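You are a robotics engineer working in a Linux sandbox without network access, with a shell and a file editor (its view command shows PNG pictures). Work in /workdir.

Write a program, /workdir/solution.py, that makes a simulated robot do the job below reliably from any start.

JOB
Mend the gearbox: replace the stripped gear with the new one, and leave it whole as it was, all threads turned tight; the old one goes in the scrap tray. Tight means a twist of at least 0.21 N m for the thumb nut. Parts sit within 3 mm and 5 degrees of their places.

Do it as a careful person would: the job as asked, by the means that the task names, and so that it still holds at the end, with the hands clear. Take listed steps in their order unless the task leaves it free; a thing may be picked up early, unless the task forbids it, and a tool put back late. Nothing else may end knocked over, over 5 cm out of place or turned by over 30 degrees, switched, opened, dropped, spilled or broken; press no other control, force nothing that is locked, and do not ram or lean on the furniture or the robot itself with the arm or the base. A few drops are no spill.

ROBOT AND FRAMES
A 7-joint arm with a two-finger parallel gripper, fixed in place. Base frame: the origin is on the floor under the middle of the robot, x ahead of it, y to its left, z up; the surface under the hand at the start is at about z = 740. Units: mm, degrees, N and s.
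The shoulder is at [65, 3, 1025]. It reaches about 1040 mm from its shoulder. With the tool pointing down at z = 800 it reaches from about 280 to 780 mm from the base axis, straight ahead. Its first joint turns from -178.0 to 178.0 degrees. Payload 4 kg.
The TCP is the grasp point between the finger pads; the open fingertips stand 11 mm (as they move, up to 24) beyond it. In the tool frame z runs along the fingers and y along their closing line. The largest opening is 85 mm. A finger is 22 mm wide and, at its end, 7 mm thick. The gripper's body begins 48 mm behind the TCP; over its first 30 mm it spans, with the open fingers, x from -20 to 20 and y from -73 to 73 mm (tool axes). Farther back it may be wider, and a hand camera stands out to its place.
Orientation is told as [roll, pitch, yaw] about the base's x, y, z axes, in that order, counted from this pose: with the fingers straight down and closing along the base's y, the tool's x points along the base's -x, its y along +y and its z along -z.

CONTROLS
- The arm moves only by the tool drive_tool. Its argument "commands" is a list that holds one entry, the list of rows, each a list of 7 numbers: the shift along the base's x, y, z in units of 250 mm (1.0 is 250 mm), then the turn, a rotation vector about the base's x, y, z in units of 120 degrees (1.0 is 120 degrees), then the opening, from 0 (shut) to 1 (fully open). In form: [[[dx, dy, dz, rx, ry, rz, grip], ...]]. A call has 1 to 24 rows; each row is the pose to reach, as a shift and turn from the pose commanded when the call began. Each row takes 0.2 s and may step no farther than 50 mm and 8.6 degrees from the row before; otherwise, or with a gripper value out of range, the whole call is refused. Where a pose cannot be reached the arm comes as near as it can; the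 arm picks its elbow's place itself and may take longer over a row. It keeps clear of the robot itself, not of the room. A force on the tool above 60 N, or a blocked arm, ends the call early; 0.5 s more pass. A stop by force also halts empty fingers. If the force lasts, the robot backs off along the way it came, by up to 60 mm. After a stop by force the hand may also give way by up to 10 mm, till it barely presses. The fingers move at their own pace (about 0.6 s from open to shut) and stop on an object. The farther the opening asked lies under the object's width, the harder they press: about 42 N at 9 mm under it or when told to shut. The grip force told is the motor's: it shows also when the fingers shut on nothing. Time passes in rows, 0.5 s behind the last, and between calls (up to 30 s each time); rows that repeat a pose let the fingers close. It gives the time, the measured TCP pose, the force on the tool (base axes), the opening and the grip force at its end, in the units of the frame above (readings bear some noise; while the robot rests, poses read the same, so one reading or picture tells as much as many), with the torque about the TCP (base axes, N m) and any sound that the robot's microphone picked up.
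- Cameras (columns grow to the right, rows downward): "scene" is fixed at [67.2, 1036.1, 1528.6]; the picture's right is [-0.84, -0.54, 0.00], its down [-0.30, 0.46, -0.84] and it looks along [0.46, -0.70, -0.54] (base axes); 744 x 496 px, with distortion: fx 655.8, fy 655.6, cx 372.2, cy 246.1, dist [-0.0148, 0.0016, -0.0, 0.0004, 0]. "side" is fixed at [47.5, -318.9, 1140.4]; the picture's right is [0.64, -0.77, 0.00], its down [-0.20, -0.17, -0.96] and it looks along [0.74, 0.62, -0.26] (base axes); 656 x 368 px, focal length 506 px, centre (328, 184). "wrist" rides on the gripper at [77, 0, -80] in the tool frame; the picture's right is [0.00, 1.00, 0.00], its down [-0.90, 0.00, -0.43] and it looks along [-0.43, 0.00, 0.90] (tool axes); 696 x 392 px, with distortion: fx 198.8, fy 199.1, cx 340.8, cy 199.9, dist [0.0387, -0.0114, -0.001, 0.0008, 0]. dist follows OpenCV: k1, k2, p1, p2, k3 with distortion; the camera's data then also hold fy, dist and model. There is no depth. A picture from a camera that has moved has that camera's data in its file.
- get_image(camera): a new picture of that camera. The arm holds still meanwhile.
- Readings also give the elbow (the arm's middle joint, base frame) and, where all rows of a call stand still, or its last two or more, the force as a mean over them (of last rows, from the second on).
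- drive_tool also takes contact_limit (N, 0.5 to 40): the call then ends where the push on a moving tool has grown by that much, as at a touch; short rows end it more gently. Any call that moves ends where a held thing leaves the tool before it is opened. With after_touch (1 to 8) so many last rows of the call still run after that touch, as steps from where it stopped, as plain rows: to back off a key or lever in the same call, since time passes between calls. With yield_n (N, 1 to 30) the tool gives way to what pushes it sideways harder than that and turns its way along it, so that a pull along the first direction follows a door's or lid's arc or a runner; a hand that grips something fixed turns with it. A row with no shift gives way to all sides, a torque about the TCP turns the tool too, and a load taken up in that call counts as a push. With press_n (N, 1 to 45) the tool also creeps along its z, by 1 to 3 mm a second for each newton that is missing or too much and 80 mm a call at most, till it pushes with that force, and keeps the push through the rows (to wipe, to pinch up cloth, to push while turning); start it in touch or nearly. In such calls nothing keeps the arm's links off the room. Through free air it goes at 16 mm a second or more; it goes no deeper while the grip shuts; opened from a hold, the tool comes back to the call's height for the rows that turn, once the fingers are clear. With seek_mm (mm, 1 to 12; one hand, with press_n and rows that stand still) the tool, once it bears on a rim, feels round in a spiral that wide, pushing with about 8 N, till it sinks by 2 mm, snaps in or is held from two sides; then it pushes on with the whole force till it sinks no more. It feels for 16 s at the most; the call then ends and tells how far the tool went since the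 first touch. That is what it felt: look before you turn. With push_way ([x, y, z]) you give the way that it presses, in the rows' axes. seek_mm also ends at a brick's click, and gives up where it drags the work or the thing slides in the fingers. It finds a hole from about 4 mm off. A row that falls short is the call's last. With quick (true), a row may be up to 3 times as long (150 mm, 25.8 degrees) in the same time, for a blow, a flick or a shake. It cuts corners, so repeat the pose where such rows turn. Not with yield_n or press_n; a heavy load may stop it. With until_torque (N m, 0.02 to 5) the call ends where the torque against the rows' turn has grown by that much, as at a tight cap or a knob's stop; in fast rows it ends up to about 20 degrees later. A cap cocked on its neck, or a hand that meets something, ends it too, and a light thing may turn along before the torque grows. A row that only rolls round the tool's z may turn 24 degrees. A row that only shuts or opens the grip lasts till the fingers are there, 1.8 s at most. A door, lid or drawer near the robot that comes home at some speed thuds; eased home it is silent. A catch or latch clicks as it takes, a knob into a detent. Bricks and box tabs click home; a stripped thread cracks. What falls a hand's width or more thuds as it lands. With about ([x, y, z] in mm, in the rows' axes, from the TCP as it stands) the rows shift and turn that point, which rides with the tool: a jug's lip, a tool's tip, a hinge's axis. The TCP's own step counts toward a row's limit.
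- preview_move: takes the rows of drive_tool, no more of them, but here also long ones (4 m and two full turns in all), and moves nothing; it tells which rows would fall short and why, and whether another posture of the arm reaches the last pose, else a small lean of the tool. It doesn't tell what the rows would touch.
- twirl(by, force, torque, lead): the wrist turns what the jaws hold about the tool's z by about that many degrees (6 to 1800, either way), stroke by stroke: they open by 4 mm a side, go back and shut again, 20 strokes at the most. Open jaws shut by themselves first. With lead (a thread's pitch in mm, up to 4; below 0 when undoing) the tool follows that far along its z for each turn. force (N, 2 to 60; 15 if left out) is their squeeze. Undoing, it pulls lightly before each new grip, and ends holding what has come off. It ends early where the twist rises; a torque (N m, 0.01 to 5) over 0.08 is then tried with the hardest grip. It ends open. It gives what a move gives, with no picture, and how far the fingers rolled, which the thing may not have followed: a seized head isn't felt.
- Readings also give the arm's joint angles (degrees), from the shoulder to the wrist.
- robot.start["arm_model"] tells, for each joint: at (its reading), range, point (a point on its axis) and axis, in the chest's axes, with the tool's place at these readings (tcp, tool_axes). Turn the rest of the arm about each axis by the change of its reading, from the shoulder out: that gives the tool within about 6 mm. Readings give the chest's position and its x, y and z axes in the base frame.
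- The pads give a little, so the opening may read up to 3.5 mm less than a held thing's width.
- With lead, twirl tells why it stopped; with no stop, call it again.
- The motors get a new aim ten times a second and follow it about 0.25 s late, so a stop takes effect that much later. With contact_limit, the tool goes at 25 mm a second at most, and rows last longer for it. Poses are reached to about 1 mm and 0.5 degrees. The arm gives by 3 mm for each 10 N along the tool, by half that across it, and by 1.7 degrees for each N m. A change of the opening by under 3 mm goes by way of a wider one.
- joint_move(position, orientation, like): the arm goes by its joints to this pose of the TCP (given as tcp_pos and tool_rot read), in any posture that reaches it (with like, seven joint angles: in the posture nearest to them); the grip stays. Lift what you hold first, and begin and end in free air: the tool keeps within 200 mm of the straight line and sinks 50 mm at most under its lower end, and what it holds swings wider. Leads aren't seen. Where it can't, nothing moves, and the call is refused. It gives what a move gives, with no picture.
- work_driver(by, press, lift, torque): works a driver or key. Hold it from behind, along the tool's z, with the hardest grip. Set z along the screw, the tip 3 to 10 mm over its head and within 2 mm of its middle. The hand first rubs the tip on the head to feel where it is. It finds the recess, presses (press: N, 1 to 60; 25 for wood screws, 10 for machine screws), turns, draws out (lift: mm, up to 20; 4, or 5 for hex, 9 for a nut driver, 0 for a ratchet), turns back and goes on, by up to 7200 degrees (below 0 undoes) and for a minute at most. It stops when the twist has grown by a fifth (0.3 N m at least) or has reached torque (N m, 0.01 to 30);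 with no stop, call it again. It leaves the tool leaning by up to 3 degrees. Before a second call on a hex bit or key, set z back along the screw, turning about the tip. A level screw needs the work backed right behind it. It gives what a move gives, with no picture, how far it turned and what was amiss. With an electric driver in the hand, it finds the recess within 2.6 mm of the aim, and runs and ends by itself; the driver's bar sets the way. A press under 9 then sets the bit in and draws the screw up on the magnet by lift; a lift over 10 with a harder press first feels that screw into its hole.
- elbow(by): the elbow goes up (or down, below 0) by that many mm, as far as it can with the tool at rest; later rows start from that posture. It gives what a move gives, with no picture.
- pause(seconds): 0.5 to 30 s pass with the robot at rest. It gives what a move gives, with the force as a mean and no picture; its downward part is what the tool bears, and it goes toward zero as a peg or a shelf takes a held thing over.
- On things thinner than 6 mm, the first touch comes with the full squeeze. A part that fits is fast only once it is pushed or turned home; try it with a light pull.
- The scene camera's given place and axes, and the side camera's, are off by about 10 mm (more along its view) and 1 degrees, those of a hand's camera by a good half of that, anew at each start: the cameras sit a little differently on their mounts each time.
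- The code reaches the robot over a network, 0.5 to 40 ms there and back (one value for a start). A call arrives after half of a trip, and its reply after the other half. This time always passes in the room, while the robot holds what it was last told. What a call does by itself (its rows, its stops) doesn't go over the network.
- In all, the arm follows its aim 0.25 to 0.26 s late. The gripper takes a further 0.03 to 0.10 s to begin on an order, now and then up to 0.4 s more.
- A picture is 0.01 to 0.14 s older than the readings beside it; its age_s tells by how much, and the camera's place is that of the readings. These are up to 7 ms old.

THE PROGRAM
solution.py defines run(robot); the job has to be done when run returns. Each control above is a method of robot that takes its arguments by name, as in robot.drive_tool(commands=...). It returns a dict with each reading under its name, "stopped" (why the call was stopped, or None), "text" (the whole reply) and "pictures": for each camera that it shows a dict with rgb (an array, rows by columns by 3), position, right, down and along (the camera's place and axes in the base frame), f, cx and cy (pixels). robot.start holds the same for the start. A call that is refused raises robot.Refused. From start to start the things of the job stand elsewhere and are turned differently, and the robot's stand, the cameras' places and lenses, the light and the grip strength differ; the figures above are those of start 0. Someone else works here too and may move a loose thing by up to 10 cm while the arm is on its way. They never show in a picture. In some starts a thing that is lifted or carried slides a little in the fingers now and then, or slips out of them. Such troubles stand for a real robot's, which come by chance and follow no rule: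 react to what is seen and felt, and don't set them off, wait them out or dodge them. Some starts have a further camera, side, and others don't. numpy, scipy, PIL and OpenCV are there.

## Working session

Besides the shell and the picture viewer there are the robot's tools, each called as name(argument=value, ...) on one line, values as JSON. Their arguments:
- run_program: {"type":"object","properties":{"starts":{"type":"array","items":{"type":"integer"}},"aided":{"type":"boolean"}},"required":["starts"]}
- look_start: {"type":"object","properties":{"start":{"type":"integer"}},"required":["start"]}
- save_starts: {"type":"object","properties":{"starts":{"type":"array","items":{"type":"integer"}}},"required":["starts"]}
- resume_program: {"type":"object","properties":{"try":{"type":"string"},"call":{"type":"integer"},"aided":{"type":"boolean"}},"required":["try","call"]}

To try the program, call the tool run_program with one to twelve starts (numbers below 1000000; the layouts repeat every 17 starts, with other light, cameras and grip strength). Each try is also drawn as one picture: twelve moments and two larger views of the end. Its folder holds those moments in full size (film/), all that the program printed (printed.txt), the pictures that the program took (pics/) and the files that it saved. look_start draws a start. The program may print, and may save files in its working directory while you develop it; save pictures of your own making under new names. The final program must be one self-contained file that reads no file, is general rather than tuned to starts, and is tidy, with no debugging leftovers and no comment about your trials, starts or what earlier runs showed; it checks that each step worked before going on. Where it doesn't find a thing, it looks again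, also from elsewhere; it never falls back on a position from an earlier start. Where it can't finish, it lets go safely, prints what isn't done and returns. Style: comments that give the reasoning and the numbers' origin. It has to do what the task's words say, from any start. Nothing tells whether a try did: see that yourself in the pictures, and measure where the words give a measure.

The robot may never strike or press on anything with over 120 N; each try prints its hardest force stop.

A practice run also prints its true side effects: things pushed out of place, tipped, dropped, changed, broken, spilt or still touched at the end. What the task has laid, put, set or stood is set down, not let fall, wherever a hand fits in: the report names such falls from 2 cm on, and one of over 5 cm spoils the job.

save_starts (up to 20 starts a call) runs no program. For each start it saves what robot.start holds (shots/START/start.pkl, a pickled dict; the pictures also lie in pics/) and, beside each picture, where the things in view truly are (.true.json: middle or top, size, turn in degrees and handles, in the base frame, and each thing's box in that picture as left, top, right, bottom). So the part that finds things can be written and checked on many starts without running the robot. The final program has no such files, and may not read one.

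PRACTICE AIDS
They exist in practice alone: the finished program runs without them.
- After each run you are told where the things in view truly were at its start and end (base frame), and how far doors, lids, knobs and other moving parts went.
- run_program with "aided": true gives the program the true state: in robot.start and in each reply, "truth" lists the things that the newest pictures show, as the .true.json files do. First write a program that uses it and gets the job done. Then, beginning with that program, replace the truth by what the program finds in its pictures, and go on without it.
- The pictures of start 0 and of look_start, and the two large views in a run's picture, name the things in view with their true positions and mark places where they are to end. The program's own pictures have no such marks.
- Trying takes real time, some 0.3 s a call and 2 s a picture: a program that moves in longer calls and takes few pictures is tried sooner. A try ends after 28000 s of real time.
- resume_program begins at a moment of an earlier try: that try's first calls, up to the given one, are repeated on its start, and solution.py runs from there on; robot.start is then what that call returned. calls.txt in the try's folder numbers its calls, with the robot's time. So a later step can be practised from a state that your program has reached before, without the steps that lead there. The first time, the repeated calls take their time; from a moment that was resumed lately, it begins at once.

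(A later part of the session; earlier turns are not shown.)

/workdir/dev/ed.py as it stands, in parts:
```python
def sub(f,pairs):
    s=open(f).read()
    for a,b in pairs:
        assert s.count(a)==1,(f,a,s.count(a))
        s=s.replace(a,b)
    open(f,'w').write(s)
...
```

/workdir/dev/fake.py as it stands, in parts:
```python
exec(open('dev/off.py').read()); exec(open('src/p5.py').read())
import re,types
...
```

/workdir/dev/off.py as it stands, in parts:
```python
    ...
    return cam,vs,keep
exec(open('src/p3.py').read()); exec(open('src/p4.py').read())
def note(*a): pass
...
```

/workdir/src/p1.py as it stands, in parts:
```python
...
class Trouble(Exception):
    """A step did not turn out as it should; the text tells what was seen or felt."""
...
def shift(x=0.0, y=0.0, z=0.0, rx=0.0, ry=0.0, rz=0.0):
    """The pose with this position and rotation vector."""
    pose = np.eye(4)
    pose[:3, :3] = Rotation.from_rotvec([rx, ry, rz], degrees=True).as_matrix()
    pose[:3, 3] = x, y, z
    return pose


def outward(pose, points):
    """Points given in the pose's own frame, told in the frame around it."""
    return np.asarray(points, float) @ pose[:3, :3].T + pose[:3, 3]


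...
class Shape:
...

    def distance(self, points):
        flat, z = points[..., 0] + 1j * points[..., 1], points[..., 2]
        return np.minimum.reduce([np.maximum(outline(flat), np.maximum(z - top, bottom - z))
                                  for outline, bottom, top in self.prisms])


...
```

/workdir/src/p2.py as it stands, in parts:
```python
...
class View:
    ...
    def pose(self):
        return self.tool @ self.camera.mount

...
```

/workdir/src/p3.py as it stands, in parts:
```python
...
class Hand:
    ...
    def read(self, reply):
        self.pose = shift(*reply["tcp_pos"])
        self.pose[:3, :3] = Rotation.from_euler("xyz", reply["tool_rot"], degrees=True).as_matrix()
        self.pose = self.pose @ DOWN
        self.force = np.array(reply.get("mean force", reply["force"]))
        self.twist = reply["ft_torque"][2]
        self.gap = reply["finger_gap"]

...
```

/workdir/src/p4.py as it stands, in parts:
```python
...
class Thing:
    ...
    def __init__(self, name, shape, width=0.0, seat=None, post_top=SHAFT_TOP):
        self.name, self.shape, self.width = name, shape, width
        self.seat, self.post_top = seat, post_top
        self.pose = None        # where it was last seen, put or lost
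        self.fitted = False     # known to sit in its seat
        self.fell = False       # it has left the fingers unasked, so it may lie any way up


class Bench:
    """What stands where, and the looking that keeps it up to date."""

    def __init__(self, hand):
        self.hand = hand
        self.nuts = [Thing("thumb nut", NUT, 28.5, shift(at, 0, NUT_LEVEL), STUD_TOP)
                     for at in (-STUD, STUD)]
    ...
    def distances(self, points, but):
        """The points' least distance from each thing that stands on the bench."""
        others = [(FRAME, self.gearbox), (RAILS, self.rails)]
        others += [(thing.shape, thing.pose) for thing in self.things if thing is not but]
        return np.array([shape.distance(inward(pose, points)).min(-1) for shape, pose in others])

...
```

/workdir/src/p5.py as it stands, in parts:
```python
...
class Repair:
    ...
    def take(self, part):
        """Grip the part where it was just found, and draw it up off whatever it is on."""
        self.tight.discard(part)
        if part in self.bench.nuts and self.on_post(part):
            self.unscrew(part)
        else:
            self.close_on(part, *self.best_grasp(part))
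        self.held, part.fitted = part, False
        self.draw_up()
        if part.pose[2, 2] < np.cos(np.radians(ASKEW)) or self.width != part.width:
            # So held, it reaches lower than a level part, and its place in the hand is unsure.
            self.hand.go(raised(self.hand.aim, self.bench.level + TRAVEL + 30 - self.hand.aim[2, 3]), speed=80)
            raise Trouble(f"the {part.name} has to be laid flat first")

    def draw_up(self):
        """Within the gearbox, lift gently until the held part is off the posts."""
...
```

```bash
cd /workdir && cat src/p2.py
```

```text
# ---------------------------------------------------------------- seeing

def fingertip(gap):
    """How far the fingertips stand beyond the TCP: they swing on links 57 mm long."""
    return 24.3 - 57.15 + np.sqrt(57.15 ** 2 - (gap / 2 - 6) ** 2)


class Camera:
    """The wrist camera's lens, and its mount (its pose in the tool frame)."""

    def __init__(self, picture, tool):
        self.matrix = np.array([[picture["f"], 0, picture["cx"]],
                                [0, picture.get("fy", picture["f"]), picture["cy"]], [0, 0, 1]])
        self.dist = np.array(picture.get("dist", np.zeros(5)), float)
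        pose = shift(*picture["position"])
        axes = np.transpose([picture[axis] for axis in ("right", "down", "along")])
        pose[:3, :3] = Rotation.from_matrix(axes).as_matrix()
        self.told_mount = self.mount = between(tool, pose)
        rows, columns = picture["rgb"].shape[:2]
        grid = np.dstack(np.meshgrid(np.arange(columns), np.arange(rows))).astype(float)
        flat = cv2.undistortPoints(grid.reshape(-1, 1, 2), self.matrix, self.dist)
        self.rays = np.dstack([flat.reshape(grid.shape), np.ones((rows, columns))])
        # The lens model folds back in the picture's corners, so these are left out.
        self.usable = np.linalg.norm(grid - self.matrix[:2, 2], axis=2) < 1.55 * picture["f"]

    def pixels(self, points):
        """Pixels of points in the camera's frame; what lies out of sight lands far outside."""
        depth = np.maximum(points[..., 2], 1.0)
        x, y = points[..., 0] / depth, points[..., 1] / depth
        k1, k2, p1, p2, k3 = self.dist
        r2 = np.minimum(x * x + y * y, 3.0)
        gain = 1 + r2 * (k1 + r2 * (k2 + r2 * k3)) + 2 * np.clip(p1 * y + p2 * x, -0.1, 0.1)
        bent = np.stack([x * gain + p2 * r2, y * gain + p1 * r2], -1)
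        return np.clip(bent * np.diag(self.matrix)[:2] + self.matrix[:2, 2], -9999, 9999)


class View:
    """One wrist picture, with the tool's pose and the pixels that the hand doesn't hide."""

    def __init__(self, camera, rgb, tool, gap):
        self.camera, self.tool = camera, tool
        self.rgb = np.asarray(rgb, np.float32)
        self.open = camera.usable.astype(np.uint8)
        inner, tip = gap / 2, fingertip(gap)
        pad = list(itertools.product((-11, 11), (inner - 1, inner + 8), (tip, tip - 38)))
        links = (list(itertools.product((-14, 14), (inner + 5, inner + 20), (tip - 22, tip - 38)))
                 + list(itertools.product((-20, 20), (inner - 3, inner + 38), (tip - 44,)))
                 + list(itertools.product((-20, 20), (0, 76), (-70, -90))))
        for side, corners in itertools.product((-1, 1), (pad, links)):
            self.hide(outward(tool, np.multiply(corners, (1, side, 1))))

    @property
    def pose(self):
        return self.tool @ self.camera.mount

    def project(self, points):
        return self.camera.pixels(inward(self.pose, points))

    def slid_to(self, pose, z):
        """The pose moved along the line of sight to this height."""
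        sight = (self.pose - pose)[:3, 3]
        return shift(*sight * (z - pose[2, 3]) / sight[2]) @ pose

    def hide(self, corners):
        """Leave out what lies behind the solid with these corners."""
        hull = cv2.convexHull(self.project(corners).round().astype(np.int32))
        cv2.fillConvexPoly(self.open, hull, 0)
        cv2.polylines(self.open, [hull], True, 0, 4)

    def without(self, things):
        """This view with those things left out."""
        view = copy.copy(self)
        view.open = self.open.copy()
        for thing in things:
            view.hide(outward(thing.pose, thing.shape.corners))
        return view

    def sample(self, points, blur=0.0):
        """The colours at a grid of points, and which of them are in sight."""
        at = self.project(points).astype(np.float32)
        rgb = cv2.GaussianBlur(self.rgb, (0, 0), blur) if blur else self.rgb
        return (cv2.remap(rgb, at, None, cv2.INTER_LINEAR, borderMode=cv2.BORDER_REPLICATE),
                cv2.remap(self.open, at, None, cv2.INTER_NEAREST) > 0)


def grid_of(half_x, half_y, step, z=0.0):
    x, y = np.meshgrid(*(step * np.arange(-int(half / step), int(half / step) + 1)
                         for half in (half_x, half_y)))
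    return np.dstack([x, y, np.full(x.shape, z)])


def hue_of(rgb):
    """log(R / G) and log(B / G), which light and shade hardly change."""
    logs = np.log(np.asarray(rgb) + 6.0)
    return logs[..., ::2] - logs[..., 1:2]


TILE = 10


class Tiles:
    """Small squares of a picture, sampled at every step-th pixel, that hold a shape's edges.

    Metal glares and the hand casts shade, so no colour is assumed: in each tile, every face of
    the shape and the ground take whatever colour fits best there.
    """

    def __init__(self, view, shape, pose, step):
        self.shape, self.step, self.eye = shape, step, view.pose[:3, 3]
        self.focal = view.camera.matrix[0, 0]
        side = TILE * step
        corners = view.project(outward(pose, shape.corners))
        limit = np.array(view.open.shape[::-1]) - 1
        low = np.clip(corners.min(0) - side / 2, 0, limit).astype(int)
        high = np.clip(corners.max(0) + side / 2, 0, limit).astype(int)
        starts = np.mgrid[low[0]:high[0] + 1:side, low[1]:high[1] + 1:side].reshape(2, -1, 1)
        at = starts + np.mgrid[0:side:step, 0:side:step].reshape(2, 1, -1)
        column, row = np.minimum(at, limit[:, None, None])
        self.rays = view.camera.rays[row, column] @ view.pose[:3, :3].T
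        seen = cv2.erode(view.open, np.ones((2 * step - 1,) * 2, np.uint8))[row, column] > 0
        seen &= (column == at[0]) & (row == at[1]) & (self.rays[..., 2] < -0.2)
        self.rays[~seen] = 0, 0, -1
        self.seen = seen[..., None].astype(np.float32)
        areas = self.faces(pose).sum(1)
        keep = (seen.sum(1) > 30) & (areas.max(1) < 0.95 * seen.sum(1))
        self.rays, self.seen = self.rays[keep], self.seen[keep]
        self.count = self.seen.sum((1, 2))
        rgb = cv2.GaussianBlur(view.rgb, (0, 0), 0.6 * step) if step > 1 else view.rgb
        self.rgb = rgb[row[keep], column[keep]] * self.seen
        self.contrast = self.roughness(self.rgb)

    def faces(self, pose):
        """The share that each prism's top and wall, and last the ground, has of each pixel."""
        eye, rays = inward(pose, self.eye), (self.rays @ pose[:3, :3]).astype(np.float32)
        fall = np.maximum(-rays[..., 2], 0.05)
        slope = (rays[..., 0] + 1j * rays[..., 1]) / fall
        # An edge is blurred over about 1.2 samples to each side.
        sharpness = fall * float(self.focal / (1.2 * self.step * max(eye[2], 30.0)))
        left, shares = self.seen[..., 0], []
        for outline, bottom, top in self.shape.prisms:
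            levels = np.linspace(top, bottom, min(6, 1 + int(np.ceil((top - bottom) / 2.5))))
            edges = [outline(complex(*eye[:2]) + slope * float(eye[2] - z)) for z in levels]
            upper = 0.5 - 0.5 * np.tanh(edges[0] * sharpness)
            whole = 0.5 - 0.5 * np.tanh(np.minimum.reduce(edges) * sharpness)
            shares += [left * upper, left * (whole - upper)]
            left = left * (1 - whole)
        return np.stack(shares + [left], -1)

    def explain(self, pose):
        """The faces' shares, their colours in each tile, and the solver for these colours."""
        faces = self.faces(pose)
        across = faces.transpose(0, 2, 1)
        overlap, unit = across @ faces, np.eye(faces.shape[2], dtype="f")
        overall = np.linalg.solve(overlap.sum(0) + unit, (across @ self.rgb).sum(0) + 60)
        # A face that fills only a few pixels of a tile keeps near its overall colour.
        solver = np.linalg.inv(overlap + 3 * unit) @ across
        return faces, overall + solver @ (self.rgb - faces @ overall), solver

    def roughness(self, rgb):
        """Each tile's squared steps over two samples, with a floor for the camera's grain."""
        rgb, seen = rgb.reshape(-1, TILE, TILE, 3), self.seen.reshape(-1, TILE, TILE, 1)
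        across = (rgb[:, 2:] - rgb[:, :-2]) * seen[:, 2:] * seen[:, :-2]
        down = (rgb[:, :, 2:] - rgb[:, :, :-2]) * seen[:, :, 2:] * seen[:, :, :-2]
        return ((across ** 2).sum((1, 2, 3)) + (down ** 2).sum((1, 2, 3))) / (6 * self.count) + 4

    def match(self, pose):
        """The share of the tiles' edges that the shape explains, from 0 to 1."""
        faces, colours, _ = self.explain(pose)
        share = 1 - self.roughness(self.rgb - faces @ colours) / self.contrast
        return float(np.maximum(share, 0) @ self.count / (self.count.sum() + 100))

    def equations(self, pose, nudges):
        """Normal equations for the amounts of these nudges; cluttered tiles weigh little."""
        faces, colours, solver = self.explain(pose)
        rest = self.rgb - faces @ colours
        spread = (rest ** 2).sum((1, 2)) / (3 * self.count) + 16
        weight = (spread + np.median(np.append(spread, 16)))[:, None, None] ** -0.5
        slopes = []
        for nudge in nudges:
            change = (self.faces(pose @ shift(*nudge)) - faces) @ colours
            slopes.append(((change - faces @ (solver @ change)) * weight).ravel())
        slopes = np.array(slopes, float)
        return slopes @ slopes.T, slopes @ (rest * weight).ravel()


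SEEN = 0.2          # a true fit explains more of the edges than this, even when partly hidden
SURE = 0.33         # and a chance one never as much as this
SLIDE, FLAT, UPRIGHT, FREE = (0, 1), (0, 1, 5), (0, 1, 2, 5), (0, 1, 2, 3, 4, 5)


def fit(shape, pose, views, freedom, steps=(1,), axes=np.eye(3)):
    """Move the shape, coarse to fine, until its edges meet the pictures'.

    freedom picks from the shifts along the axes (0 to 2) and the turns about them (3 to 5).
    """
    nudges = np.kron(np.diag([0.05, np.degrees(0.05 / shape.size[0])]), axes)[list(freedom)]
    for step in steps:
        tiles = [Tiles(view, shape, pose, step) for view in views]
        for _ in range(8):
            matrix, pull = map(sum, zip(*(each.equations(pose, nudges) for each in tiles)))
            amounts = np.linalg.solve(matrix + 0.02 / step ** 2 * np.eye(len(nudges)), pull)
            pose = pose @ shift(*np.clip(amounts, -30 * step, 30 * step) @ nudges)
            if abs(amounts).max() < 0.4 * step ** 2:
                break
    return pose


def match(shape, pose, views):
    return np.mean([Tiles(view, shape, pose, 1).match(pose) for view in views])


def best_of(shape, poses, views):
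    return max(poses, key=lambda pose: match(shape, pose, views))


def bore_turn(pose, views):
    """How far a gear's hex is turned from this pose: its corners darken a ring that cuts them."""
    ring = np.exp(1j * np.radians([np.arange(0, 360, 5)]))
    points = outward(pose, np.dstack([6.85 * ring.real, 6.85 * ring.imag, GEAR_THICK * abs(ring)]))
    red = sum(view.sample(points)[0][..., 0] for view in views)
    return np.angle(-(red * ring ** 6).sum(), deg=True) / 6


def settle(shape, rough, views, freedom):
    """The best fit near a rough pose.

    Coarse steps reach farther but are drawn to shadows, so fits with and without them compete.
    Round things are tried at every turn, since their teeth would hold a fit one tooth off.
    """
    poses = []
    for coarse in ((), (2,), (4, 2)):
        pose = fit(shape, rough, views, SLIDE if shape.round else FLAT, coarse)
        if shape.round:
            tiles = [Tiles(view, shape, pose, 1) for view in views]
            pose = max((pose @ shift(rz=turn) for turn in np.arange(0, shape.symmetry, 2.5)),
                       key=lambda turned: sum(each.match(turned) for each in tiles))
        poses.append(fit(shape, pose, views, freedom))
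    pose = best_of(shape, poses, views)
    if shape is SMALL_GEAR:     # it has no holes, so only its bore tells one tooth from the next
        pose = pose @ shift(rz=15 * round(bore_turn(pose, views) / 15))
    if shape is COVER:
        pose = best_of(shape, [pose, fit(shape, pose @ END_FOR_END, views, freedom)], views)
    return fit(shape, pose, views, freedom)


def top_hue(shape, pose, view):
    outline, _, top = shape.prisms[-1]
    points = grid_of(*shape.size, 1.0, top)
    rgb, seen = view.sample(outward(pose, points))
    seen &= outline(points[..., 0] + 1j * points[..., 1]) < -1
    return np.median(hue_of(rgb[seen]), 0) if seen.any() else np.full(2, np.nan)


def search(shape, view, middle, reach, grey=0.0, count=3):
    """Rough level poses where the shape may stand, at middle's height and within reach of it.

    The picture is redrawn as seen from above. A place scores by how much of the colours' spread
    is explained by parting them into the shape's tops, its holes and the ground around it.
    """
    step = float(np.clip(np.sqrt(np.prod(shape.size)) / 18, 1.2, 6.0))
    points = outward(shift(*middle[:3, 3]), grid_of(*[reach + shape.size[0]] * 2, step, shape.height))
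    rgb, seen = view.sample(points, blur=0.25 * step)
    if not seen.any():
        return []
    left, top, width, height = cv2.boundingRect(seen.astype(np.uint8))
    points, rgb, seen = (each[top:top + height, left:left + width] for each in (points, rgb, seen))
    colour = np.dstack([hue_of(rgb) - grey, 0.7 * np.log(rgb.mean(2) / 128 + 0.05)])
    layers = (np.dstack([colour, np.ones(seen.shape)]) * seen[..., None]).astype(np.float32)
    power = (layers[..., :3] ** 2).sum(2)
    near = np.linalg.norm(points[..., :2] - middle[:2, 3], axis=2) <= reach
    stencil = grid_of(*[np.hypot(*shape.size) + 4 * step] * 2, step)
    stencil = stencil[..., 0] + 1j * stencil[..., 1]

    def summed(image, mask):
        return cv2.filter2D(image, -1, mask, borderType=cv2.BORDER_CONSTANT)

    best, best_yaw = np.zeros(seen.shape), np.zeros(seen.shape)
    for yaw in np.arange(0, shape.symmetry, np.degrees(5 * step / shape.size[0])):
        flat = stencil * np.exp(-1j * np.radians(yaw))
        edges = [outline(flat) for outline, _, _ in shape.prisms]
        solid, band = edges[-1] < 0, abs(edges[-1]) < 4 * step
        within = box(*np.multiply(shape.size, 1.7), 0.85 * min(shape.size))(flat) < 0
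        mark = (edges[0] < 0) & (len(edges) > 1)
        masks = np.array([solid & band & ~mark, mark, ~solid & band & within,
                          ~solid & band & ~within & ~mark], np.float32)
        sums = [summed(layers, mask) for mask in masks if mask.any()]
        whole = sum(sums)
        explained = [(each[..., :3] ** 2).sum(2) / (each[..., 3] + 0.01) for each in sums + [whole]]
        spread = summed(power, masks.sum(0)) - explained[-1] + 0.01 * masks.sum()
        score = (sum(explained[:-1]) - explained[-1]) / spread * whole[..., 3] / masks.sum()
        score *= near & shape.hue(*(sums[0][..., k] / (sums[0][..., 3] + 0.01) for k in (0, 1)))
        best_yaw[score > best] = yaw
        best = np.maximum(best, score)
    poses = []
    while len(poses) < count and best.max() > 0.1:
        row, column = np.unravel_index(best.argmax(), best.shape)
        poses.append(shift(*points[row, column, :2], middle[2, 3], rz=best_yaw[row, column]))
        cv2.circle(best, (int(column), int(row)), int(min(shape.size) / step), 0, -1)
    return poses


def ranged(shape, pose, views, heights):
    """One view leaves the distance unsure; the other picks it along the last one's line of sight."""
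    return best_of(shape, [views[-1].slid_to(pose, z) for z in heights], views)


def cover_guesses(views, middle):
    """The cover's poses wherever two black seals lie at its bearings' distance, at any slant."""
    seals = []
    for pair, height in itertools.product((views, views[::-1]), (20, 50)):
        for seed in search(SEAL, pair[-1], raised(middle, height), 150, count=5):
            seal = ranged(SEAL, fit(SEAL, seed, pair[-1:], SLIDE), pair, middle[2, 3] + np.arange(0, 85, 3))
            seal = fit(SEAL, seal, views, (0, 1, 2, 3, 4))
            if match(SEAL, seal, views) > SEEN / 2 and all(abs(seal - other).max() > 5 for other in seals):
                seals.append(seal)
    for a, b in itertools.combinations(seals, 2):
        x, y, z = along = (a - b)[:3, 3]
        if abs(np.linalg.norm(along) - (SHAFT_A - SHAFT_B)) < 5:
            line = (shift(*a[:3, 3], rz=np.degrees(np.arctan2(y, x)))
                    @ shift(ry=-np.degrees(np.arctan2(z, np.hypot(x, y)))))
            starts = [line @ shift(rx=roll) @ shift(-SHAFT_A, 0, -COVER.height) @ ends
                      for roll in range(-45, 46, 15) for ends in (np.eye(4), END_FOR_END)]
            yield best_of(COVER, [fit(COVER, start, views, FREE, (2, 1, 1)) for start in starts], views)


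def patches(shape, view, z, grey):
    """The patches of the shape's hue and size: their middles at height z, and their pixels."""
    hues = hue_of(cv2.GaussianBlur(view.rgb, (0, 0), 0.7)) - grey
    mask = cv2.medianBlur(view.open * shape.hue(hues[..., 0], hues[..., 1]), 3)
    labels = cv2.connectedComponents(mask)[1]
    for label in 1 + np.flatnonzero(np.bincount(labels.ravel())[1:] > 100):
        rays = view.camera.rays[labels == label] @ view.pose[:3, :3].T
        points = view.pose[:3, 3] + rays * (z - view.pose[2, 3]) / np.minimum(rays[:, 2:], -0.1)
        middle, radius = cv2.minEnclosingCircle(points[:, :2].astype(np.float32))
        if 0.75 < radius / shape.size[0] < 1.8:
            yield shift(*middle, z), np.argwhere(labels == label)[:, ::-1]


def fit_outline(shape, middle, views, pixels):
    """A wheel's rough pose in any attitude, and the misfit in pixels. Its outline is convex, so
    it is enough to compare how far it and the patches reach in each direction."""
    angles = np.radians(range(0, 360, 15))
    ways = np.array([np.cos(angles), np.sin(angles)])
    reaches = np.concatenate([(patch @ ways).max(0) for patch in pixels])

    def errors(values, start):
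        points = outward(start @ shift(*values[:5]), shape.hull)
        # Blur makes a patch a little too wide or narrow all round.
        return np.append(np.concatenate([(view.project(points) @ ways).max(0) for view in views])
                         + values[5] - reaches, values[5])

    starts = [middle @ shift(rz=yaw) @ shift(ry=tilt) @ shift(z=-shape.height / 2)
              for yaw in range(0, 360, 60) for tilt in (40, 90, 140)]
    best, start = min(((least_squares(errors, np.zeros(6), args=(start,), loss="soft_l1", f_scale=0.5), start)
                       for start in starts), key=lambda each: each[0].cost)
    return start @ shift(*best.x[:5]), abs(best.fun).mean()
```

```bash
cd /workdir && cat src/p3.py src/dev.py src/x2.py src/x3.py dev/build.sh dev/ed.py; diff dev/bak/src_010/p1.py src/p1.py
```

```text
# ---------------------------------------------------------------- moving

DOWN = np.diag([-1.0, 1.0, -1.0, 1.0])      # the tool's axes with the fingers straight down
WIDE_OPEN = 85.0


def tool_pose(point, yaw, lean_x=0.0, lean_y=0.0):
    return shift(*point, lean_x, lean_y) @ shift(rz=yaw) @ DOWN


def bearing(pose):
    return np.degrees(np.arctan2(pose[1, 3], pose[0, 3]))


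def tool_numbers(pose):
    """Position, yaw and lean of a tool pose.

    The last joint's stops lie where the camera faces the robot, so the yaw is counted from there
    and a move between two yaws never runs into them.
    """
    yaw = bearing(pose) + (yaw_of(pose @ DOWN) - bearing(pose)) % 360
    lean = Rotation.from_matrix((pose @ DOWN @ shift(rz=-yaw))[:3, :3]).as_rotvec(degrees=True)
    return np.array([*pose[:3, 3], yaw, *lean[:2]])


def tips_down(lean, gap):
    """The tool leaning about its closing line, with the pads' lowest corners at height 0."""
    slant = np.sin(np.radians(lean))
    return shift(-3 * slant, 0, 11 * abs(slant), ry=lean) @ shift(z=fingertip(gap)) @ DOWN


@functools.lru_cache
def hand_points(*gaps):
    """Points on the fingers at these openings, and on the body, camera and wrist (tool frame)."""
    points = (list(itertools.product((-20, 20), (0, 36, 73), (-48,)))
              + list(itertools.product((60, 80, 100), (0, 22, 45), (-62, -100)))
              + list(itertools.product((-45, 45), (0, 45), (-80, -120, -160, -200))))
    for gap in gaps:
        tip = fingertip(gap)
        for x in (-11, -5, 0, 5, 11):
            points += [(x, gap / 2, tip), (x, gap / 2 + 7, tip), (x, gap / 2 + 8, tip - 14),
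                       (1.3 * x, gap / 2 + 20, tip - 24), (1.8 * x, gap / 2 + 38, tip - 46)]
    return np.concatenate([points, np.multiply(points, (1, -1, 1))])


class Hand:
    """The arm, the gripper and the wrist camera.

    Rows count from the commanded pose, which no reading tells, and each move ends a fresh half
    millimetre beside it. So the commanded pose (aim) is kept here, and averaged with readings.
    """

    def __init__(self, robot):
        self.robot = robot
        self.read(robot.start)
        self.forget_aim()
        self.opening = WIDE_OPEN
        self.camera = Camera(robot.start["pictures"]["wrist"], self.pose)
        model = robot.start["arm_model"]
        joints = np.array(model["point"])
        self.shoulder = robot.start["chest position"] + np.array([*joints[0, :2], joints[1, 2]])
        self.length = np.linalg.norm(model["tcp"] - joints[5])
        self.stretch = np.linalg.norm(joints[3] - joints[1]) + np.linalg.norm(joints[5] - joints[3])

    def read(self, reply):
        self.pose = shift(*reply["tcp_pos"])
        self.pose[:3, :3] = Rotation.from_euler("xyz", reply["tool_rot"], degrees=True).as_matrix()
        self.pose = self.pose @ DOWN
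        self.force = np.array(reply.get("mean force", reply["force"]))
        self.twist = reply["ft_torque"][2]
        self.gap = reply["finger_gap"]

    def forget_aim(self):
        self.aim, self.readings = self.pose, 1

    def spare_reach(self, pose):
        """How much farther the wrist could go out; the elbow needs 8 mm to stay bent."""
        wrist = outward(pose, (0, 0, -self.length))
        return self.stretch - 8 - np.linalg.norm(wrist - self.shoulder)

    def drawn_in(self, pose):
        """The pose, moved toward the robot until it is in easy reach."""
        for _ in range(60):
            if self.spare_reach(pose) < 8:
                pose = shift(*-0.01 * pose[:2, 3]) @ pose
        return pose

    def swing_to(self, point):
        """Go by the joints, elbow up, camera on the far side: the last joint is then mid-range."""
        self.read(self.robot.joint_move(position=list(point), orientation=[0, 0, 180],
                                        like=[0, 35, 0, 60, 0, 85, 0]))
        self.forget_aim()

    def drive(self, rows, **limits):
        """Run rows of (shift in mm, turn in degrees, gap); tell whether a limit ended them."""
        rows, start = np.array(rows, float), self.aim
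        units = [250] * 3 + [120] * 3 + [WIDE_OPEN]
        reply = self.robot.drive_tool(commands=[(rows / units).tolist()], **limits)
        self.read(reply)
        self.opening, why, done = rows[-1, 6], reply["stopped"] or "", rows[-1, :6]
        touched = "as was asked" in why
        if touched:     # guarded moves are straight, and the aim stays on their line
            done = done * ((self.pose - start)[:3, 3] @ done[:3]) / (done[:3] @ done[:3] + 1e-9)
        self.aim = shift(0, 0, 0, *done[3:]) @ start
        self.aim[:3, 3] = start[:3, 3] + done[:3]
        miss = between(self.aim, self.pose)
        miss = np.append(miss[:3, 3], Rotation.from_matrix(miss[:3, :3]).as_rotvec(degrees=True))
        note("drive", len(rows), limits, tool_numbers(self.pose), "miss", miss, "F", self.force, "Tz", self.twist, "gap", self.gap, why[:70])  # DEV
        if touched:
            return True
        if why or abs(miss).max() > 6:
            self.forget_aim()
            if "torque grew" in why:
                return True
            raise Trouble(why or "the arm fell short of its aim")
        if np.linalg.norm(self.force) < 2 and done.any():
            self.readings = min(self.readings + 1, 12)
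            self.aim = self.aim @ shift(*miss / self.readings)
        return False

    def go(self, *goals, speed=200.0, gap=None, rest=0, **limits):
        """Move in straight lines through the goals; tell whether a touch ended the move."""
        path, start = [], tool_numbers(self.aim)
        for goal in map(tool_numbers, goals):
            way = goal - start
            count = 1 + int(max(np.linalg.norm(way[:3]) / (0.2 * speed), np.linalg.norm(way[3:]) / 7.5))
            path += list(np.linspace(start, goal, count + 1)[1:])
            start = goal
        path = [tool_pose(each[:3], *each[3:]) for each in path + [start] * rest]
        for first in range(0, len(path), 24):
            rows = [[*(pose - self.aim)[:3, 3],
                     *Rotation.from_matrix(pose[:3, :3] @ self.aim[:3, :3].T).as_rotvec(degrees=True),
                     self.opening if gap is None else gap] for pose in path[first:first + 24]]
            if self.drive(rows, **limits):
                return True
        return False

    def grip(self, gap):
        self.drive([[0, 0, 0, 0, 0, 0, gap]])

    def roll(self, angle, step=23.5, **limits):
        """Turn about the upright tool's own axis, which may go faster than other moves."""
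        turns = np.linspace(0, angle, 2 + int(abs(angle) / step))[1:]
        return self.drive([[0, 0, 0, *(-turn * self.aim[:3, 2]), self.opening] for turn in turns],
                          **limits)

    def look(self):
        rgb = self.robot.get_image(camera="wrist")["pictures"]["wrist"]["rgb"]
        return View(self.camera, rgb, self.pose, self.gap)


import pickle, time, traceback
np.set_printoptions(precision=2, suppress=True, linewidth=250)
D = dict(n=0, clock=0, truth=None, log=[], lines=[], keep={}, last=None)
def numbers(T): return np.array([*T[:3, 3], yaw_of(T), tilt_of(T)])
def note(*a): D['lines'].append('%d %.0f ' % (D['n'], D['clock']) + ' '.join('%.2f' % x if isinstance(x, float) else str(x) for x in a))
def say(*a): note('##', *a)
def keep(k, v): D['keep'][k] = v
def check(t):
    c = [o for o in D['truth'] or [] if o['name'].replace('gearbox ', '') in t.name and 'centre' in o]
    if not c: return note('FOUND', t.name, numbers(t.pose))
    m = outward(t.pose, (0, 0, t.shape.height / 2)); o = min(c, key=lambda o: np.linalg.norm(o['centre'] - m))
    note('FOUND', t.name, numbers(t.pose), 'ERR', m - o['centre'], 'yaw %.1f' % wrap(yaw_of(t.pose) - o['yaw'], min(180, t.shape.symmetry)), 'true tilt', o['tilt'])
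class Spy:
    def __init__(s, r): s.r = r; s.start = r.start; s.Refused = r.Refused
    def __getattr__(s, name):
        def f(**k):
            r = getattr(s.r, name)(**k); D['n'] += 1; D['clock'] = r.get('clock', D['clock'])
            if name == 'get_image':
                D['truth'] = r.get('truth'); L = D['last']
                D['log'].append(dict(n=D['n'], pose=(L['tcp_pos'], L['tool_rot']), gap=L['finger_gap'], truth=r.get('truth'), age=r['pictures']['wrist'].get('age_s')))
            else: D['last'] = r
            return r
        return f
real_run = run
def run(robot):
    t = time.time(); c = time.process_time()
    try: real_run(robot)
    except Exception: note(traceback.format_exc()); print(traceback.format_exc()[-500:])
    finally:
        print('calls', D['n'], 'clock', D['clock'], 'real %.0f cpu %.0f' % (time.time() - t, time.process_time() - c), 'troubles', sum('trouble:' in l for l in D['lines']), 'pecks', sum('peck' in l for l in D['lines']))
        open('notes.txt', 'w').write('\n'.join(D['lines'])); pickle.dump((D['log'], D['keep']), open('views.pkl', 'wb'))

# practice only: open the fingers by chance while carrying, to exercise the recovery
SLIP_P = 0.35
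_rng = np.random.default_rng()
_take, _drive = Repair.draw_up, Hand.drive
ST = dict(left=None, width=0, count={})
def draw_up(self):
    n = ST['count'].get(id(self.held), 0)
    ST['left'] = _rng.uniform(0.3, 1.7) if _rng.random() < SLIP_P * (1.6 if 'nut' in self.held.name else 1) and n < 2 else None
    ST['width'] = self.held.width; ST['part'] = self.held; ST['R'] = self
    _take(self)
def drive(self, rows, **limits):
    if ST['left'] is not None and ST['R'].held is ST['part'] and self.opening == 0:
        k = int(ST['left'] / 0.2)
        if k < len(rows):
            ST['left'] = None; ST['count'][id(ST['part'])] = ST['count'].get(id(ST['part']), 0) + 1
            rows = np.array(list(rows) + [rows[-1]] * 4, float)[:k + 4]; rows[k:, 6] = ST['width'] + 8
            _drive(self, rows); _drive(self, [[0] * 7])
            raise Trouble('PRACTICE SLIP of the ' + ST['part'].name)
        ST['left'] -= 0.2 * len(rows)
    return _drive(self, rows, **limits)
Repair.draw_up, Hand.drive = draw_up, drive

# practice only: drop drill
_rng = np.random.default_rng()
_drive = Hand.drive
ST = dict(at=None)
def drive(self, rows, **limits):
    if ST['at'] is not None:
        k = int(ST['at'] * len(rows)); ST['at'] = None
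        rows = np.array(list(rows) + [rows[-1]] * 4, float)[:min(24, k + 4)]; rows[k:, 6] = self.gap + 8
        _drive(self, rows); _drive(self, [[0] * 7]); return False
    return _drive(self, rows, **limits)
Hand.drive = drive
def drop(R, part):
    R.locate(part); R.take(part)
    if part is R.bench.old and R.on_post(part): R.park(); return False
    tool = R.tool_for([raised(R.bench.gearbox @ part.seat @ shift(rz=t), 90 - part.seat[2, 3]) for t in range(0, 360, part.shape.symmetry)])
    if tool is None: R.park(); return False
    R.hand.go(raised(R.hand.aim, R.bench.level + TRAVEL - R.hand.aim[2, 3]))
    ST['at'] = _rng.uniform(0.15, 0.85)
    R.hand.go(raised(tool, R.bench.level + TRAVEL - tool[2, 3]), speed=110)
    say('DROPPED', part.name); return True
def fetch(R, part):
    R.locate(part); R.take(part); R.park(); return True
def steps(self):
    b = self.bench
    yield 'survey', b.survey
    for part, n in ((b.nuts[0], 3), (b.nuts[1], 2), (b.cover, 4), (b.small, 3), (b.large, 2)):
        yield 'take off ' + part.name, self.take_off, part
        for i in range(n): yield 'drop ' + part.name, drop, self, part
        yield 'fetch', fetch, self, part
    yield 'scrap', self.scrap, b.old
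    for i in range(2): yield 'drop new', drop, self, b.new
    yield 'fetch', fetch, self, b.new
Repair.steps = steps
cd /workdir
if [ "$1" = final ]; then cat src/p[1-5].py | grep -v '# DEV$' > solution.py; else cat src/p[1-5].py src/dev.py $2 > solution.py; fi
python3 -c "import ast;ast.parse(open('/workdir/solution.py').read())" && wc -l solution.py
def sub(f,pairs):
    s=open(f).read()
    for a,b in pairs:
        assert s.count(a)==1,(f,a,s.count(a))
        s=s.replace(a,b)
    open(f,'w').write(s)
def cut(f,a,b,new):
    s=open(f).read(); i=s.index(a); j=s.index(b,i) if b else len(s); open(f,'w').write(s[:i]+new+s[j:])
9a10
> import functools
124c125,126
<     the turn after which it is the same again, and hue a test of its colour.
---
>     the turn after which it is the same again, hue a test of its colour, and hub the radius of a
>     foot hidden beneath it.
127c129
<     def __init__(self, prisms, size, symmetry, hue=lambda red, blue: True):
---
>     def __init__(self, prisms, size, symmetry, hue=lambda red, blue: True, hub=0.0):
132a135,138
>         circles = [(size[0] - 0.5, z) for z in prisms[-1][1:]] + [(hub, 0)]
>         self.hull = self.corners if not self.round else np.array(
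>             [(radius * np.cos(angle), radius * np.sin(angle), z)
>              for radius, z in circles for angle in np.radians(range(0, 360, 10))])
136,137c142,143
<         return np.minimum.reduce([np.maximum(outline(flat), z - top)
<                                   for outline, _, top in self.prisms])
---
>         return np.minimum.reduce([np.maximum(outline(flat), np.maximum(z - top, bottom - z))
>                                   for outline, bottom, top in self.prisms])
144a151
> BEARING_SPAN = 70.5         # over both of the cover's bearings
153a161,164
> def is_dull(red, blue):
>     return (abs(red) < 0.4) & (abs(blue) < 0.4)
> 
> 
155c166
<     return (red > 0.1) & (red < 0.7) & (red - blue > 0.25) & (blue > -0.6)
---
>     return (red > 0.1) & (red < 0.7) & (red - blue > 0.25) & (abs(red + blue - 0.05) < 0.17)
166c177
< def is_yellowish(red, blue):
---
> def is_wood(red, blue):
169a181,184
> def is_brass(red, blue):
>     return (red > -0.2) & (red + blue < -0.38)
> 
> 
174c189
< NUT = Shape([(nut_outline, 4.1, 13.8)], (15, 15), 20, is_yellowish)     # its hub is hidden beneath
---
> NUT = Shape([(nut_outline, 4.1, 13.8)], (15, 15), 20, is_brass, hub=8)
176,177c191,192
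<                      (15, 15), 20, is_yellowish)
< SEAL = Shape([(pierced(disc(11.3), disc(7.2)), 0, 0)], (11.3, 11.3), 1)   # a bearing's black ring
---
>                      (15, 15), 20, is_brass)
> SEAL = Shape([(pierced(disc(11.3), disc(7.2)), 0, 0)], (11.3, 11.3), 1, is_dull)  # a bearing's black ring
182c197,198
< PLATE = Shape([(box(209, 79), 0, PLATE_THICK)], (105, 40), 180)
---
> END_FOR_END = shift(SHAFT_A + SHAFT_B, rz=180)      # leaves the cover's bearings looking the same
> PLATE = Shape([(box(209, 79), 0, PLATE_THICK)], (105, 40), 180, is_grey)
190c206
< BOARD = Shape([(box(800, 300), -BOARD_THICK, 0)], (400, 150), 180, is_yellowish)
---
> BOARD = Shape([(box(800, 300), -BOARD_THICK, 0)], (400, 150), 180, is_wood)
```

```bash
cd /workdir && cp -r src dev/bak/src_011 && python3 - <<'EOF'
exec(open('dev/ed.py').read())
sub('src/p1.py',[('''    def distance(self, points):
        flat, z = points[..., 0] + 1j * points[..., 1], points[..., 2]
        return np.minimum.reduce([np.maximum(outline(flat), np.maximum(z - top, bottom - z))
                                  for outline, bottom, top in self.prisms])
''','''    def distance(self, points):
        """The points' distances from it. The hand comes from above, so all below it is inside."""
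        flat, z = points[..., 0] + 1j * points[..., 1], points[..., 2]
        return np.minimum.reduce([np.maximum(outline(flat), z - top) for outline, _, top in self.prisms])
''')])
sub('src/p4.py',[('''        self.fell = False       # it has left the fingers unasked, so it may lie any way up
''','''        self.fell = False       # it has left the fingers unasked, so it may lie any way up

    def obstacle(self):
        """Its shape and pose; a tumbled thing counts as an upright one that reaches as high."""
        if self.pose[2, 2] > 0.7:
            return self.shape, self.pose
        hull = outward(self.pose, self.shape.hull)
        return self.shape, shift(*hull[:, :2].mean(0), hull[:, 2].max() - self.shape.height)
'''),
('''        others += [(thing.shape, thing.pose) for thing in self.things if thing is not but]''',
 '''        others += [thing.obstacle() for thing in self.things if thing is not but]''')])
sub('src/p5.py',[('''            raise Trouble(f"the {part.name} has to be laid flat first")
''','''            raise Trouble(f"the {part.name} has to be laid flat first")
        part.fell = False
''')])
EOF
sh dev/build.sh dev
```

```text
1586 solution.py
```

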